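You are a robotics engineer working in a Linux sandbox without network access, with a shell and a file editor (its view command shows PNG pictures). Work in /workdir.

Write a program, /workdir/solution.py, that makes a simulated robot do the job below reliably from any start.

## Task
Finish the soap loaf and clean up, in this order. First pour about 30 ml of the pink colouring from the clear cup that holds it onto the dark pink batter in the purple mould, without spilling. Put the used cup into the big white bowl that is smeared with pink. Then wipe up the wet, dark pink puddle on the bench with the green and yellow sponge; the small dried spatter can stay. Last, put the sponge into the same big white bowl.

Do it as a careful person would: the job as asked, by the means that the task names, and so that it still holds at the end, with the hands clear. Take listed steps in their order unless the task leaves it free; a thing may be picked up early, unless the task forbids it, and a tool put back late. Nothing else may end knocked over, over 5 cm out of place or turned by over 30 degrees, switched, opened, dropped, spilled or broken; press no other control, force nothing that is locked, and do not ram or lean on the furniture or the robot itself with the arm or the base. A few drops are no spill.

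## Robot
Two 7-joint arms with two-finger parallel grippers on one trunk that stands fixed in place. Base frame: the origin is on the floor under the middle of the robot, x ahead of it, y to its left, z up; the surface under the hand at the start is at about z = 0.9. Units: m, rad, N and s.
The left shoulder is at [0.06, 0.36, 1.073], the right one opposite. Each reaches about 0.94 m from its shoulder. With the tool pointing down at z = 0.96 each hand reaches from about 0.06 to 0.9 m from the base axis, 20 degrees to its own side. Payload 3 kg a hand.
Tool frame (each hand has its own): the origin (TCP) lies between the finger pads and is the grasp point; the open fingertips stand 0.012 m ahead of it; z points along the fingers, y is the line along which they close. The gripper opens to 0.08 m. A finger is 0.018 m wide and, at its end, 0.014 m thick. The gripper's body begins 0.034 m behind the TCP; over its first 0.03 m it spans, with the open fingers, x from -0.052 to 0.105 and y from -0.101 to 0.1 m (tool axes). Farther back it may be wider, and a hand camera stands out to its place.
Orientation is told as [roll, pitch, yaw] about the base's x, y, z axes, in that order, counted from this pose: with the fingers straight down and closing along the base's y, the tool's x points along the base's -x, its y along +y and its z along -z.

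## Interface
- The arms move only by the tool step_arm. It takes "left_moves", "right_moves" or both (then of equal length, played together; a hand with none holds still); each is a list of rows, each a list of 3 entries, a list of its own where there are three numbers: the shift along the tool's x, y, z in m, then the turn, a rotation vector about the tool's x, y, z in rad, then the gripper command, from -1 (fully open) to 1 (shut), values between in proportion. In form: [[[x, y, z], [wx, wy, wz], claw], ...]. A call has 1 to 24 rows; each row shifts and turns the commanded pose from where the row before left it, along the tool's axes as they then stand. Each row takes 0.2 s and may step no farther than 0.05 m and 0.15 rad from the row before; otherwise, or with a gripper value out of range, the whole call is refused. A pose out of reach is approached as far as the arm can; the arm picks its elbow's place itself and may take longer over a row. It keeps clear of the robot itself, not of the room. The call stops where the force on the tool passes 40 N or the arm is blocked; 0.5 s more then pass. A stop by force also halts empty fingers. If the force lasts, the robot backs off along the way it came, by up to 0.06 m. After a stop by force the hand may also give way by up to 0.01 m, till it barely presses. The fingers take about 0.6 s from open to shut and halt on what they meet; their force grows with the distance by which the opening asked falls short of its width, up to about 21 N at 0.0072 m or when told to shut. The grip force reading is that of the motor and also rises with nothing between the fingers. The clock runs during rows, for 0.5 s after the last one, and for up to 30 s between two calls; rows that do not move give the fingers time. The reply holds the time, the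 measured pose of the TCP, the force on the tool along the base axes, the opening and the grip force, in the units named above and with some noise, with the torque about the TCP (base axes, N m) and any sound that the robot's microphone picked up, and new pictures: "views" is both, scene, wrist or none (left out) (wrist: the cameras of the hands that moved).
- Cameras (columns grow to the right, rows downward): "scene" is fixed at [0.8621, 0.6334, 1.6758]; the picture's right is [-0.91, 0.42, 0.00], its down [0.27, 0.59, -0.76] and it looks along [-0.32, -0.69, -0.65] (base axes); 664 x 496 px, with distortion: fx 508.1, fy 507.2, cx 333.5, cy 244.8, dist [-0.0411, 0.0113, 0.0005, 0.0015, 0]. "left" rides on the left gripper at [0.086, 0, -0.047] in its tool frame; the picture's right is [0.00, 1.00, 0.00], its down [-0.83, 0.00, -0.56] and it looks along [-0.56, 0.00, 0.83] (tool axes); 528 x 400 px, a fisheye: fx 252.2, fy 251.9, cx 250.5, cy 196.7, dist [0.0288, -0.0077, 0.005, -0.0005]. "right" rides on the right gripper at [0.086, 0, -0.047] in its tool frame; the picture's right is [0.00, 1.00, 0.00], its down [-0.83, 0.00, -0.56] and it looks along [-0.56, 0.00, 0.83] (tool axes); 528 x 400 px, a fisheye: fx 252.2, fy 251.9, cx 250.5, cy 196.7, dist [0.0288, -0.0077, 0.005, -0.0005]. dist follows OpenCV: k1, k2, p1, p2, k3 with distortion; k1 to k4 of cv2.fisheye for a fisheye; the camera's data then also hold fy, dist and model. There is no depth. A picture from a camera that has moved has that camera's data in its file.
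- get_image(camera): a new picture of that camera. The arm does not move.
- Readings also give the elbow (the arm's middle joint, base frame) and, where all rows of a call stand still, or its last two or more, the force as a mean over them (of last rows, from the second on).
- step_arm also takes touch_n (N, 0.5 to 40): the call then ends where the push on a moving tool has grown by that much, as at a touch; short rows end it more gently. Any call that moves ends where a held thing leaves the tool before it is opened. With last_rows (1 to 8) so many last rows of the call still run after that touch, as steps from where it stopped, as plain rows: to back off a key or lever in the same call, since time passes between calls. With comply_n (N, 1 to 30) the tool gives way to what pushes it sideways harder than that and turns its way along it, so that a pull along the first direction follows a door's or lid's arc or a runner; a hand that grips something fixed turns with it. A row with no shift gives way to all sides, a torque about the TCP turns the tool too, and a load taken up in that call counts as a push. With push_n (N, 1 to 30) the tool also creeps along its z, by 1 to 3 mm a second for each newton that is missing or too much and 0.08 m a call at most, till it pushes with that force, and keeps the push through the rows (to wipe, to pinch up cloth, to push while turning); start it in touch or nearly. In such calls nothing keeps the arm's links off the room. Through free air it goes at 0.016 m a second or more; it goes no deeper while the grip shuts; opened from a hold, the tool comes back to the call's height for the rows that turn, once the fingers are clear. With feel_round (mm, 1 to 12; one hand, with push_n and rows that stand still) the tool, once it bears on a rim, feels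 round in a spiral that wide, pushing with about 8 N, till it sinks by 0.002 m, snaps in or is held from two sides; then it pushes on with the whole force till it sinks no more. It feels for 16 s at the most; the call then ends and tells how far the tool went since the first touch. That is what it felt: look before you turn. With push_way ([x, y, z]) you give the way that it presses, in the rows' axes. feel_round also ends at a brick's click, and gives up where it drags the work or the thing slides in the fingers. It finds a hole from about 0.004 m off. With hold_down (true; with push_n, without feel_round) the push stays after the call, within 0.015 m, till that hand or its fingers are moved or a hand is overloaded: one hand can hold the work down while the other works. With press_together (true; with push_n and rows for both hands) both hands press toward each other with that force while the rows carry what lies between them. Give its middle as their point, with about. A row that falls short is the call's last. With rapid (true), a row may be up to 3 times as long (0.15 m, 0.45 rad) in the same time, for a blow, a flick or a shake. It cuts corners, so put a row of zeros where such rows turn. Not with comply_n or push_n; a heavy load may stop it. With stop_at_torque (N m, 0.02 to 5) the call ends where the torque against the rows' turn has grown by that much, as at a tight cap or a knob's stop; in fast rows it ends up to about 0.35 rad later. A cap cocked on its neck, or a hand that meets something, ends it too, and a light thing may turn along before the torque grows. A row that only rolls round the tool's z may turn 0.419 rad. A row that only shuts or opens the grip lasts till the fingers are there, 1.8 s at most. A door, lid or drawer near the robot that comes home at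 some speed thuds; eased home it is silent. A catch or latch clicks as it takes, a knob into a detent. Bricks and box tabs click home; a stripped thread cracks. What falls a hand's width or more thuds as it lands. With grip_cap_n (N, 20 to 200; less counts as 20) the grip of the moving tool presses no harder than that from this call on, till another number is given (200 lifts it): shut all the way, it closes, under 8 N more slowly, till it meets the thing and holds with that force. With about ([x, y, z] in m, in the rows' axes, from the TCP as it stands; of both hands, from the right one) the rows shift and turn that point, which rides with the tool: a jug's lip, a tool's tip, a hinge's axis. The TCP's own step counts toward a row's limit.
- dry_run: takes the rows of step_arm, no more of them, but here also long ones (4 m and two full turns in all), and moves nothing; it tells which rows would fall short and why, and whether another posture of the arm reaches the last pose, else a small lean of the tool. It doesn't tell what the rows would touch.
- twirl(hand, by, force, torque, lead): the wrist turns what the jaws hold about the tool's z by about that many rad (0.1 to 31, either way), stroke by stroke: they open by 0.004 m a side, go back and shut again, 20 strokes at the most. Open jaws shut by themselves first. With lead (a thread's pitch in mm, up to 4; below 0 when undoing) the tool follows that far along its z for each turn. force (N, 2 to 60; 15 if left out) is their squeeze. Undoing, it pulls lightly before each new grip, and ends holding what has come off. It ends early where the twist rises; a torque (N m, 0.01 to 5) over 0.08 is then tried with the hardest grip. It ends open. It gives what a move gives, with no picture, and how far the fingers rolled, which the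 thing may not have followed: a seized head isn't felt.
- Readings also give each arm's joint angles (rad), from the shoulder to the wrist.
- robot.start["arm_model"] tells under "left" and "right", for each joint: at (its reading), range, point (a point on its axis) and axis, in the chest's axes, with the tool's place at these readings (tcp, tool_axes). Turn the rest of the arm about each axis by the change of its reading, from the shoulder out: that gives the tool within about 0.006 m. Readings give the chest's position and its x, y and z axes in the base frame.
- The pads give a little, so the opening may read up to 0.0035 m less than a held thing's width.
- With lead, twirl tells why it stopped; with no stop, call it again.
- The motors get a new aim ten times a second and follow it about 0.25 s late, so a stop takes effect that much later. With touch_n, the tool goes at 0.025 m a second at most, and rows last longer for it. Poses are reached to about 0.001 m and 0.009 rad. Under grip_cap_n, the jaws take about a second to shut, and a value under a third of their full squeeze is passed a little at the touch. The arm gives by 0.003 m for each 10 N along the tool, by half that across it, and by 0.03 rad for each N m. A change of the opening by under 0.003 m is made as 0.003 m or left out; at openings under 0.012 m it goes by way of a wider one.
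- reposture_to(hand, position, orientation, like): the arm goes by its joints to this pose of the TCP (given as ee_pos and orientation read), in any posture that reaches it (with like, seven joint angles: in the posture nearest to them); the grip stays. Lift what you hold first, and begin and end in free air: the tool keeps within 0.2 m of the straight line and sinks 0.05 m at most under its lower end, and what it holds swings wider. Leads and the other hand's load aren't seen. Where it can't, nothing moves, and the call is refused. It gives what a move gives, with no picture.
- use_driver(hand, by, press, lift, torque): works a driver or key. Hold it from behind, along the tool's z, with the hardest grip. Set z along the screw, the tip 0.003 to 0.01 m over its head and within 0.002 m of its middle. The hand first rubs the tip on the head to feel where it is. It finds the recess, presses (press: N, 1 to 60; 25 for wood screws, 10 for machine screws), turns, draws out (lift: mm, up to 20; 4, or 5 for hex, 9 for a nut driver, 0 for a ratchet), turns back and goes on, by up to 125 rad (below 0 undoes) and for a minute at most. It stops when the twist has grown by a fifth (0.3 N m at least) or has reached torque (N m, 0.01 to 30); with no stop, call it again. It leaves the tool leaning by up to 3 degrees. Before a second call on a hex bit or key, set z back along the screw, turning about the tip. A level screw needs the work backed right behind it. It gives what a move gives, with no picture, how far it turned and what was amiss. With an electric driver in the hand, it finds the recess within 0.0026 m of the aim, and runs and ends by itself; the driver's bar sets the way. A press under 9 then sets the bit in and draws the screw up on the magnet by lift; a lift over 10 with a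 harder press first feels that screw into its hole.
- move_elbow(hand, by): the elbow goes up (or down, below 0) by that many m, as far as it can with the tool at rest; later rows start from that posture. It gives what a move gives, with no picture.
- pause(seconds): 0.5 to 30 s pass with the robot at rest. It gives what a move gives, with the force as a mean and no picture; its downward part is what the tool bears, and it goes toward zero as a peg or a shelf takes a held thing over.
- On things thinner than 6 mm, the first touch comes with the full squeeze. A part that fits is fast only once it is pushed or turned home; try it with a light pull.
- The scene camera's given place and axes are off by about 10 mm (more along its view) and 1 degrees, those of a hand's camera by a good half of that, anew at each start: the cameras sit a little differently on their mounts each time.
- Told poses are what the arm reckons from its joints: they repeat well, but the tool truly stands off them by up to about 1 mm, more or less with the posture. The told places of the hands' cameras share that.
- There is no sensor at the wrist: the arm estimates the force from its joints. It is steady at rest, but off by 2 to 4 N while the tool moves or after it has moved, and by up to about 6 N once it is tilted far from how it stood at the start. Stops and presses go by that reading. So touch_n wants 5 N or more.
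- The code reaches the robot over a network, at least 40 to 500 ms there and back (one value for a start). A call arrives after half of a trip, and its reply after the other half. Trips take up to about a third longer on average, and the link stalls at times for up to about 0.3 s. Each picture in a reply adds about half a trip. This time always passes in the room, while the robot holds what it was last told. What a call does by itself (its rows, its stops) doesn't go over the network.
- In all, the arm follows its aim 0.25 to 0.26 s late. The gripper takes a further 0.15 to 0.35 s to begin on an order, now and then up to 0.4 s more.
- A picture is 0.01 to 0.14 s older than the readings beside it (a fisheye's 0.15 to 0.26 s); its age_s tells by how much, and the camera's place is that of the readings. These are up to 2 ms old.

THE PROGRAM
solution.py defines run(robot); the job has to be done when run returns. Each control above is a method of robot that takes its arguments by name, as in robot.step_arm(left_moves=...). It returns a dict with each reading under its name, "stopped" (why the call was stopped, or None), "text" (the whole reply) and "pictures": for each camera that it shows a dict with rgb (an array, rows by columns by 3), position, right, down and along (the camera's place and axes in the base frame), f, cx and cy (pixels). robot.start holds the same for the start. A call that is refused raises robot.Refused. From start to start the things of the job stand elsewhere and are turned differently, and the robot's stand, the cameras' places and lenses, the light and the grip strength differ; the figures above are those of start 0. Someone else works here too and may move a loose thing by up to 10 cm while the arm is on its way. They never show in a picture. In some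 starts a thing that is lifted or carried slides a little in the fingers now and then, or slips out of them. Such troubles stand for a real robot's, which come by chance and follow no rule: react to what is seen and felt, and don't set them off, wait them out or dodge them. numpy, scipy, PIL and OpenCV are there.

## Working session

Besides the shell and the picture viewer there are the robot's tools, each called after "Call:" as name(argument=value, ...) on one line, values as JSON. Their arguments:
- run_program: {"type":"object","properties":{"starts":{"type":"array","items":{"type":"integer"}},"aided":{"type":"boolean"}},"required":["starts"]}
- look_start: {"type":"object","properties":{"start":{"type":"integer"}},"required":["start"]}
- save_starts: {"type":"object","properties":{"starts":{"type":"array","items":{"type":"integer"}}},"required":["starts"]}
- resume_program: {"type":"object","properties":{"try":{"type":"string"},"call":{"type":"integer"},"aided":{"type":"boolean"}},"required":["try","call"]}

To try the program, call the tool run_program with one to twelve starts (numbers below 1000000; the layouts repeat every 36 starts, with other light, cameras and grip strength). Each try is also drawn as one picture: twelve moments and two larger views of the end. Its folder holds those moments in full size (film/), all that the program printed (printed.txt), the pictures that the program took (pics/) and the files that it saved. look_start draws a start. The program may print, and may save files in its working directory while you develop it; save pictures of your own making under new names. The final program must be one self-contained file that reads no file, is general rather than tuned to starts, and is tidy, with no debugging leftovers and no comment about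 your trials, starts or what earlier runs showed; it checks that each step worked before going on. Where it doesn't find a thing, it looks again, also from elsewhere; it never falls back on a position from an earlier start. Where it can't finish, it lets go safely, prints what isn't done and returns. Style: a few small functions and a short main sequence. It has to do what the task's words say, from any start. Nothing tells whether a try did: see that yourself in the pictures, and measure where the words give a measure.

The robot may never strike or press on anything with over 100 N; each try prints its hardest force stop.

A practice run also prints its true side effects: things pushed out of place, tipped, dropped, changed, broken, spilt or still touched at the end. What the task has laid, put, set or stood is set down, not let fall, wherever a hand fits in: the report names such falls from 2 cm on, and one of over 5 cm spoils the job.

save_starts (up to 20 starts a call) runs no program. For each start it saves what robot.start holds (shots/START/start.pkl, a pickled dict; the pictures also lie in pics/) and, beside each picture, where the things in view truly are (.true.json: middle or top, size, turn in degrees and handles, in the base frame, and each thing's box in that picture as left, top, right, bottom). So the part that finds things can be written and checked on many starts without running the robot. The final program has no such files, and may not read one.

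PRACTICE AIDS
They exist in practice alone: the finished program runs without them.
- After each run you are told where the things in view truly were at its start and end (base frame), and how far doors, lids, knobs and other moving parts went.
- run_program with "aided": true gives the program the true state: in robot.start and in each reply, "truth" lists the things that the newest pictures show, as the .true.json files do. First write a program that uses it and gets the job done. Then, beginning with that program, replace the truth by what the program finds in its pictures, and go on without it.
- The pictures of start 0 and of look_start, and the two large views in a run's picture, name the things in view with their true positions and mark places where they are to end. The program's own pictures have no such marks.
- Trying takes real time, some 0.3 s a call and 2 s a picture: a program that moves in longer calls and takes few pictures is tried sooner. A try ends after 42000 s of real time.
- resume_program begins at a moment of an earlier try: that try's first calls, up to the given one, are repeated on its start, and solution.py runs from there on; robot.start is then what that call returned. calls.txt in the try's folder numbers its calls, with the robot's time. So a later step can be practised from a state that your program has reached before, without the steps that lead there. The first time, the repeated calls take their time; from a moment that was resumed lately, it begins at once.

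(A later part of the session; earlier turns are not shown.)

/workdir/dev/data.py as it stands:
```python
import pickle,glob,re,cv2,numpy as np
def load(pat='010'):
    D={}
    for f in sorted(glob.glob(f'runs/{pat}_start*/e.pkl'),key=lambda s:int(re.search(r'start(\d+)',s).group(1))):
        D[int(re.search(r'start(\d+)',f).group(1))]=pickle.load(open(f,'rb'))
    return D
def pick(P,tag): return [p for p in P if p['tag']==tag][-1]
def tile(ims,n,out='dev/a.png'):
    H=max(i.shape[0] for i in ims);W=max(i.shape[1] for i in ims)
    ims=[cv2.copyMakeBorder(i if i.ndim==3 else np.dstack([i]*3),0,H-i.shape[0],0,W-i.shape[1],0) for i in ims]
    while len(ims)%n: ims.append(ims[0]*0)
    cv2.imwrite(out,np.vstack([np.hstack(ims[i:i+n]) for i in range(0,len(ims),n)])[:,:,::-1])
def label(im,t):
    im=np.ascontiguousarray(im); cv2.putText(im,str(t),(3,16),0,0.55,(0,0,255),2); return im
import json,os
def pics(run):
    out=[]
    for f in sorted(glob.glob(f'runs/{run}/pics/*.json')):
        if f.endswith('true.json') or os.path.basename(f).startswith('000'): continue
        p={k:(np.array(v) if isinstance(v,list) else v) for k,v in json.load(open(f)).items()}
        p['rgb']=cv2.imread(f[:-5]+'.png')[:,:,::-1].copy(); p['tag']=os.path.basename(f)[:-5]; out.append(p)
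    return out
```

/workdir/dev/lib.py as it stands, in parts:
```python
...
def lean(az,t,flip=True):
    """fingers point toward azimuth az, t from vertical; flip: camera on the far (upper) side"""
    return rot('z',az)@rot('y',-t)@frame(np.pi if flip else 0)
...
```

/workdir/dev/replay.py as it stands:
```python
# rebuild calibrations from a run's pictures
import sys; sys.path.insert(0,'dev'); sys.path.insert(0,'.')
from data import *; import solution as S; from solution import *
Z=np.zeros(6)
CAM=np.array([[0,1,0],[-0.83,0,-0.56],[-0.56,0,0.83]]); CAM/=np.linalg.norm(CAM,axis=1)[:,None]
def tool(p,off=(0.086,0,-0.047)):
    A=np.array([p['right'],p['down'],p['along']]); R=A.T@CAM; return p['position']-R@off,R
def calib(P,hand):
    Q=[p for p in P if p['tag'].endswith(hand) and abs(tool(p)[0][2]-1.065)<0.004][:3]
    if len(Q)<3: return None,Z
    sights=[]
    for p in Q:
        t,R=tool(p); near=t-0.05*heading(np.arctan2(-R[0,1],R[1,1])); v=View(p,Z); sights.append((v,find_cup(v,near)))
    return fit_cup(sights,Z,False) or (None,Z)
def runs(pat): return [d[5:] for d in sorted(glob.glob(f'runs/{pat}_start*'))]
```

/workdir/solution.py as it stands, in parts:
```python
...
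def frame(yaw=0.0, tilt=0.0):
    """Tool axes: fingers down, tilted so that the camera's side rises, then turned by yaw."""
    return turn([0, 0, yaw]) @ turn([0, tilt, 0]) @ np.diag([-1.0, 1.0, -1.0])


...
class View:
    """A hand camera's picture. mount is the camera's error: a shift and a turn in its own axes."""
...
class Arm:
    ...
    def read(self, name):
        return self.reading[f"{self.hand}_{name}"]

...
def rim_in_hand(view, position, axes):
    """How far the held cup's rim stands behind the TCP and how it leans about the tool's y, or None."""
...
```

View /workdir/dev/a.png

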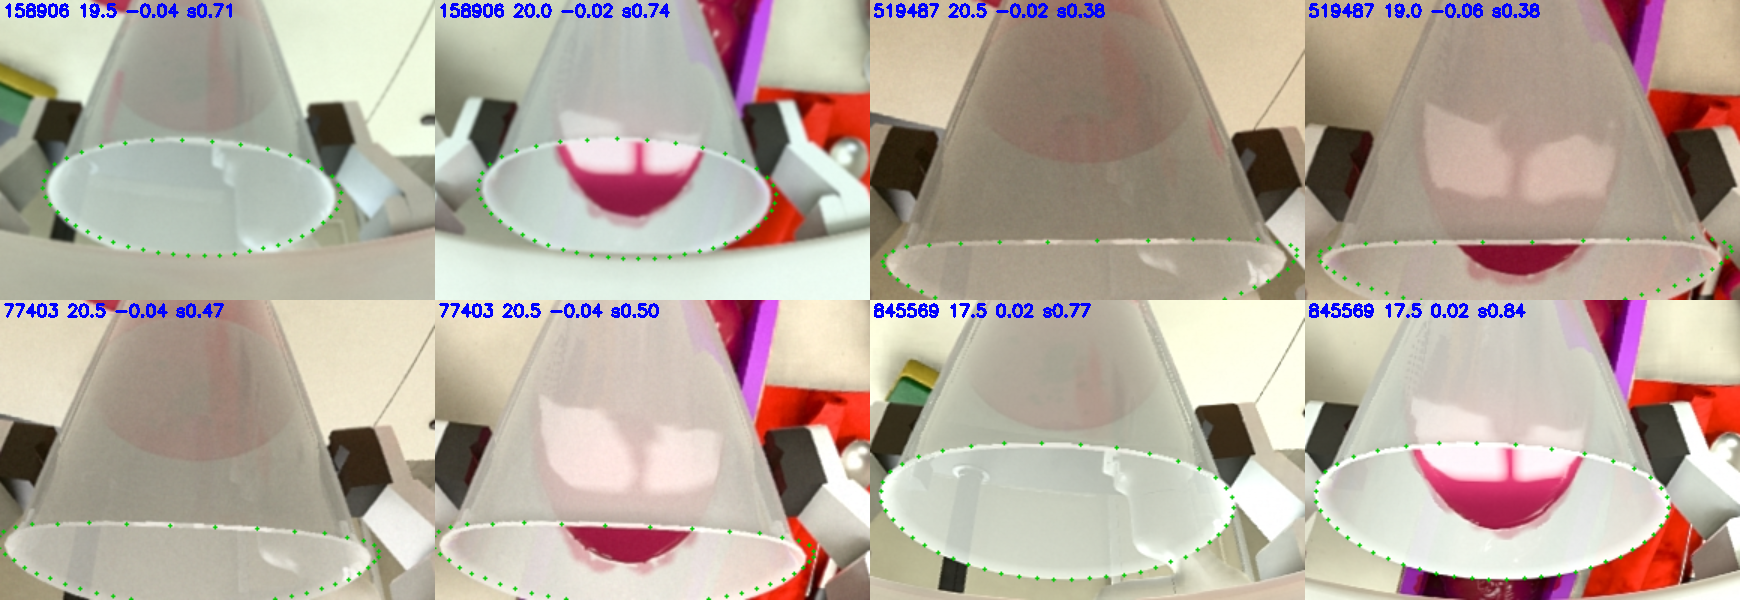

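```bash
cd /workdir && cat > dev/t37.py <<'E'
from replay import *
import inspect, solution as S
src=inspect.getsource(S.rim_in_hand).rsplit('    best =',1)[0]+'    return depth.ravel(), lean.ravel(), agree.mean(1)\n'
exec(src)
for r in runs('031'):
    P=pics(r); c,m=calib(P,'right')
    Q=[p for p in P if p['tag'].endswith('right') and abs(Rotation.from_matrix(tool(p)[1]@frame()).as_euler('xyz')[2]+2.94)<0.06]
    out=[]
    for p in Q:
        d,l,s=rim_in_hand(View(p,m),*tool(p)); loose=(d<0.004)|(l>0.15)
        out.append('%.2f/%.2f'%(s[~loose].max(),s[loose].max()))
    print('%-8s'%r[9:],' '.join(out))
E
python dev/t37.py; awk 'length>120' solution.py; grep -n "open(\|import \|truth\|print(" solution.py
```

```text
158906   0.72/0.36 0.77/0.52 0.74/0.48 0.75/0.53 0.64/0.36
261042   0.69/0.41 0.76/0.49 0.75/0.49 0.75/0.52 0.63/0.40
377732   0.75/0.36 0.75/0.37 0.81/0.40 0.70/0.35 0.68/0.34
412023   0.75/0.41 0.76/0.38 0.86/0.46 0.78/0.37 0.71/0.36
519487   0.38/0.21 0.32/0.20 0.39/0.20 0.38/0.25 0.37/0.18
606383   0.66/0.29 0.69/0.26 0.78/0.30 0.68/0.32 0.61/0.27
640873   0.81/0.49 0.81/0.50 0.86/0.46 0.84/0.48 0.81/0.50
734121   0.75/0.41 0.79/0.52 0.79/0.51 0.79/0.50 0.69/0.41
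77403    0.48/0.25 0.39/0.22 0.50/0.28 0.48/0.31 0.45/0.23
845569   0.78/0.43 0.82/0.49 0.85/0.46 0.81/0.46 0.79/0.44
903208   0.75/0.44 0.77/0.48 0.84/0.49 0.75/0.44 0.72/0.41
98650    0.64/0.42 0.67/0.49 0.66/0.51 0.71/0.51 0.60/0.42
6:import cv2
7:import numpy as np
8:from scipy import ndimage
9:from scipy.optimize import brentq, least_squares
10:from scipy.spatial.transform import Rotation
532:            print(f"The cup is loose: it has slid {1000 * (POUR_HOLD - self.depth):.0f} mm and leans {lean:.2f} rad.")
669:                print(f"Poured {self.fill - volume:.1f} ml of {self.fill:.1f} ml.")
747:            print(f"{step.__name__}: {trouble}")
753:                print(f"letting go: {trouble}")
763:            print("Not done:", ", ".join(step.__name__ for step, _ in steps[done:]))
765:    print("Done.")
```

```bash
cd /workdir && cmp solution.py runs/031_start606383/solution.py && echo "same file as the last batch" && python -c "import ast;ast.parse(open('solution.py').read());print('parses')"
```

```text
same file as the last batch
parses
```

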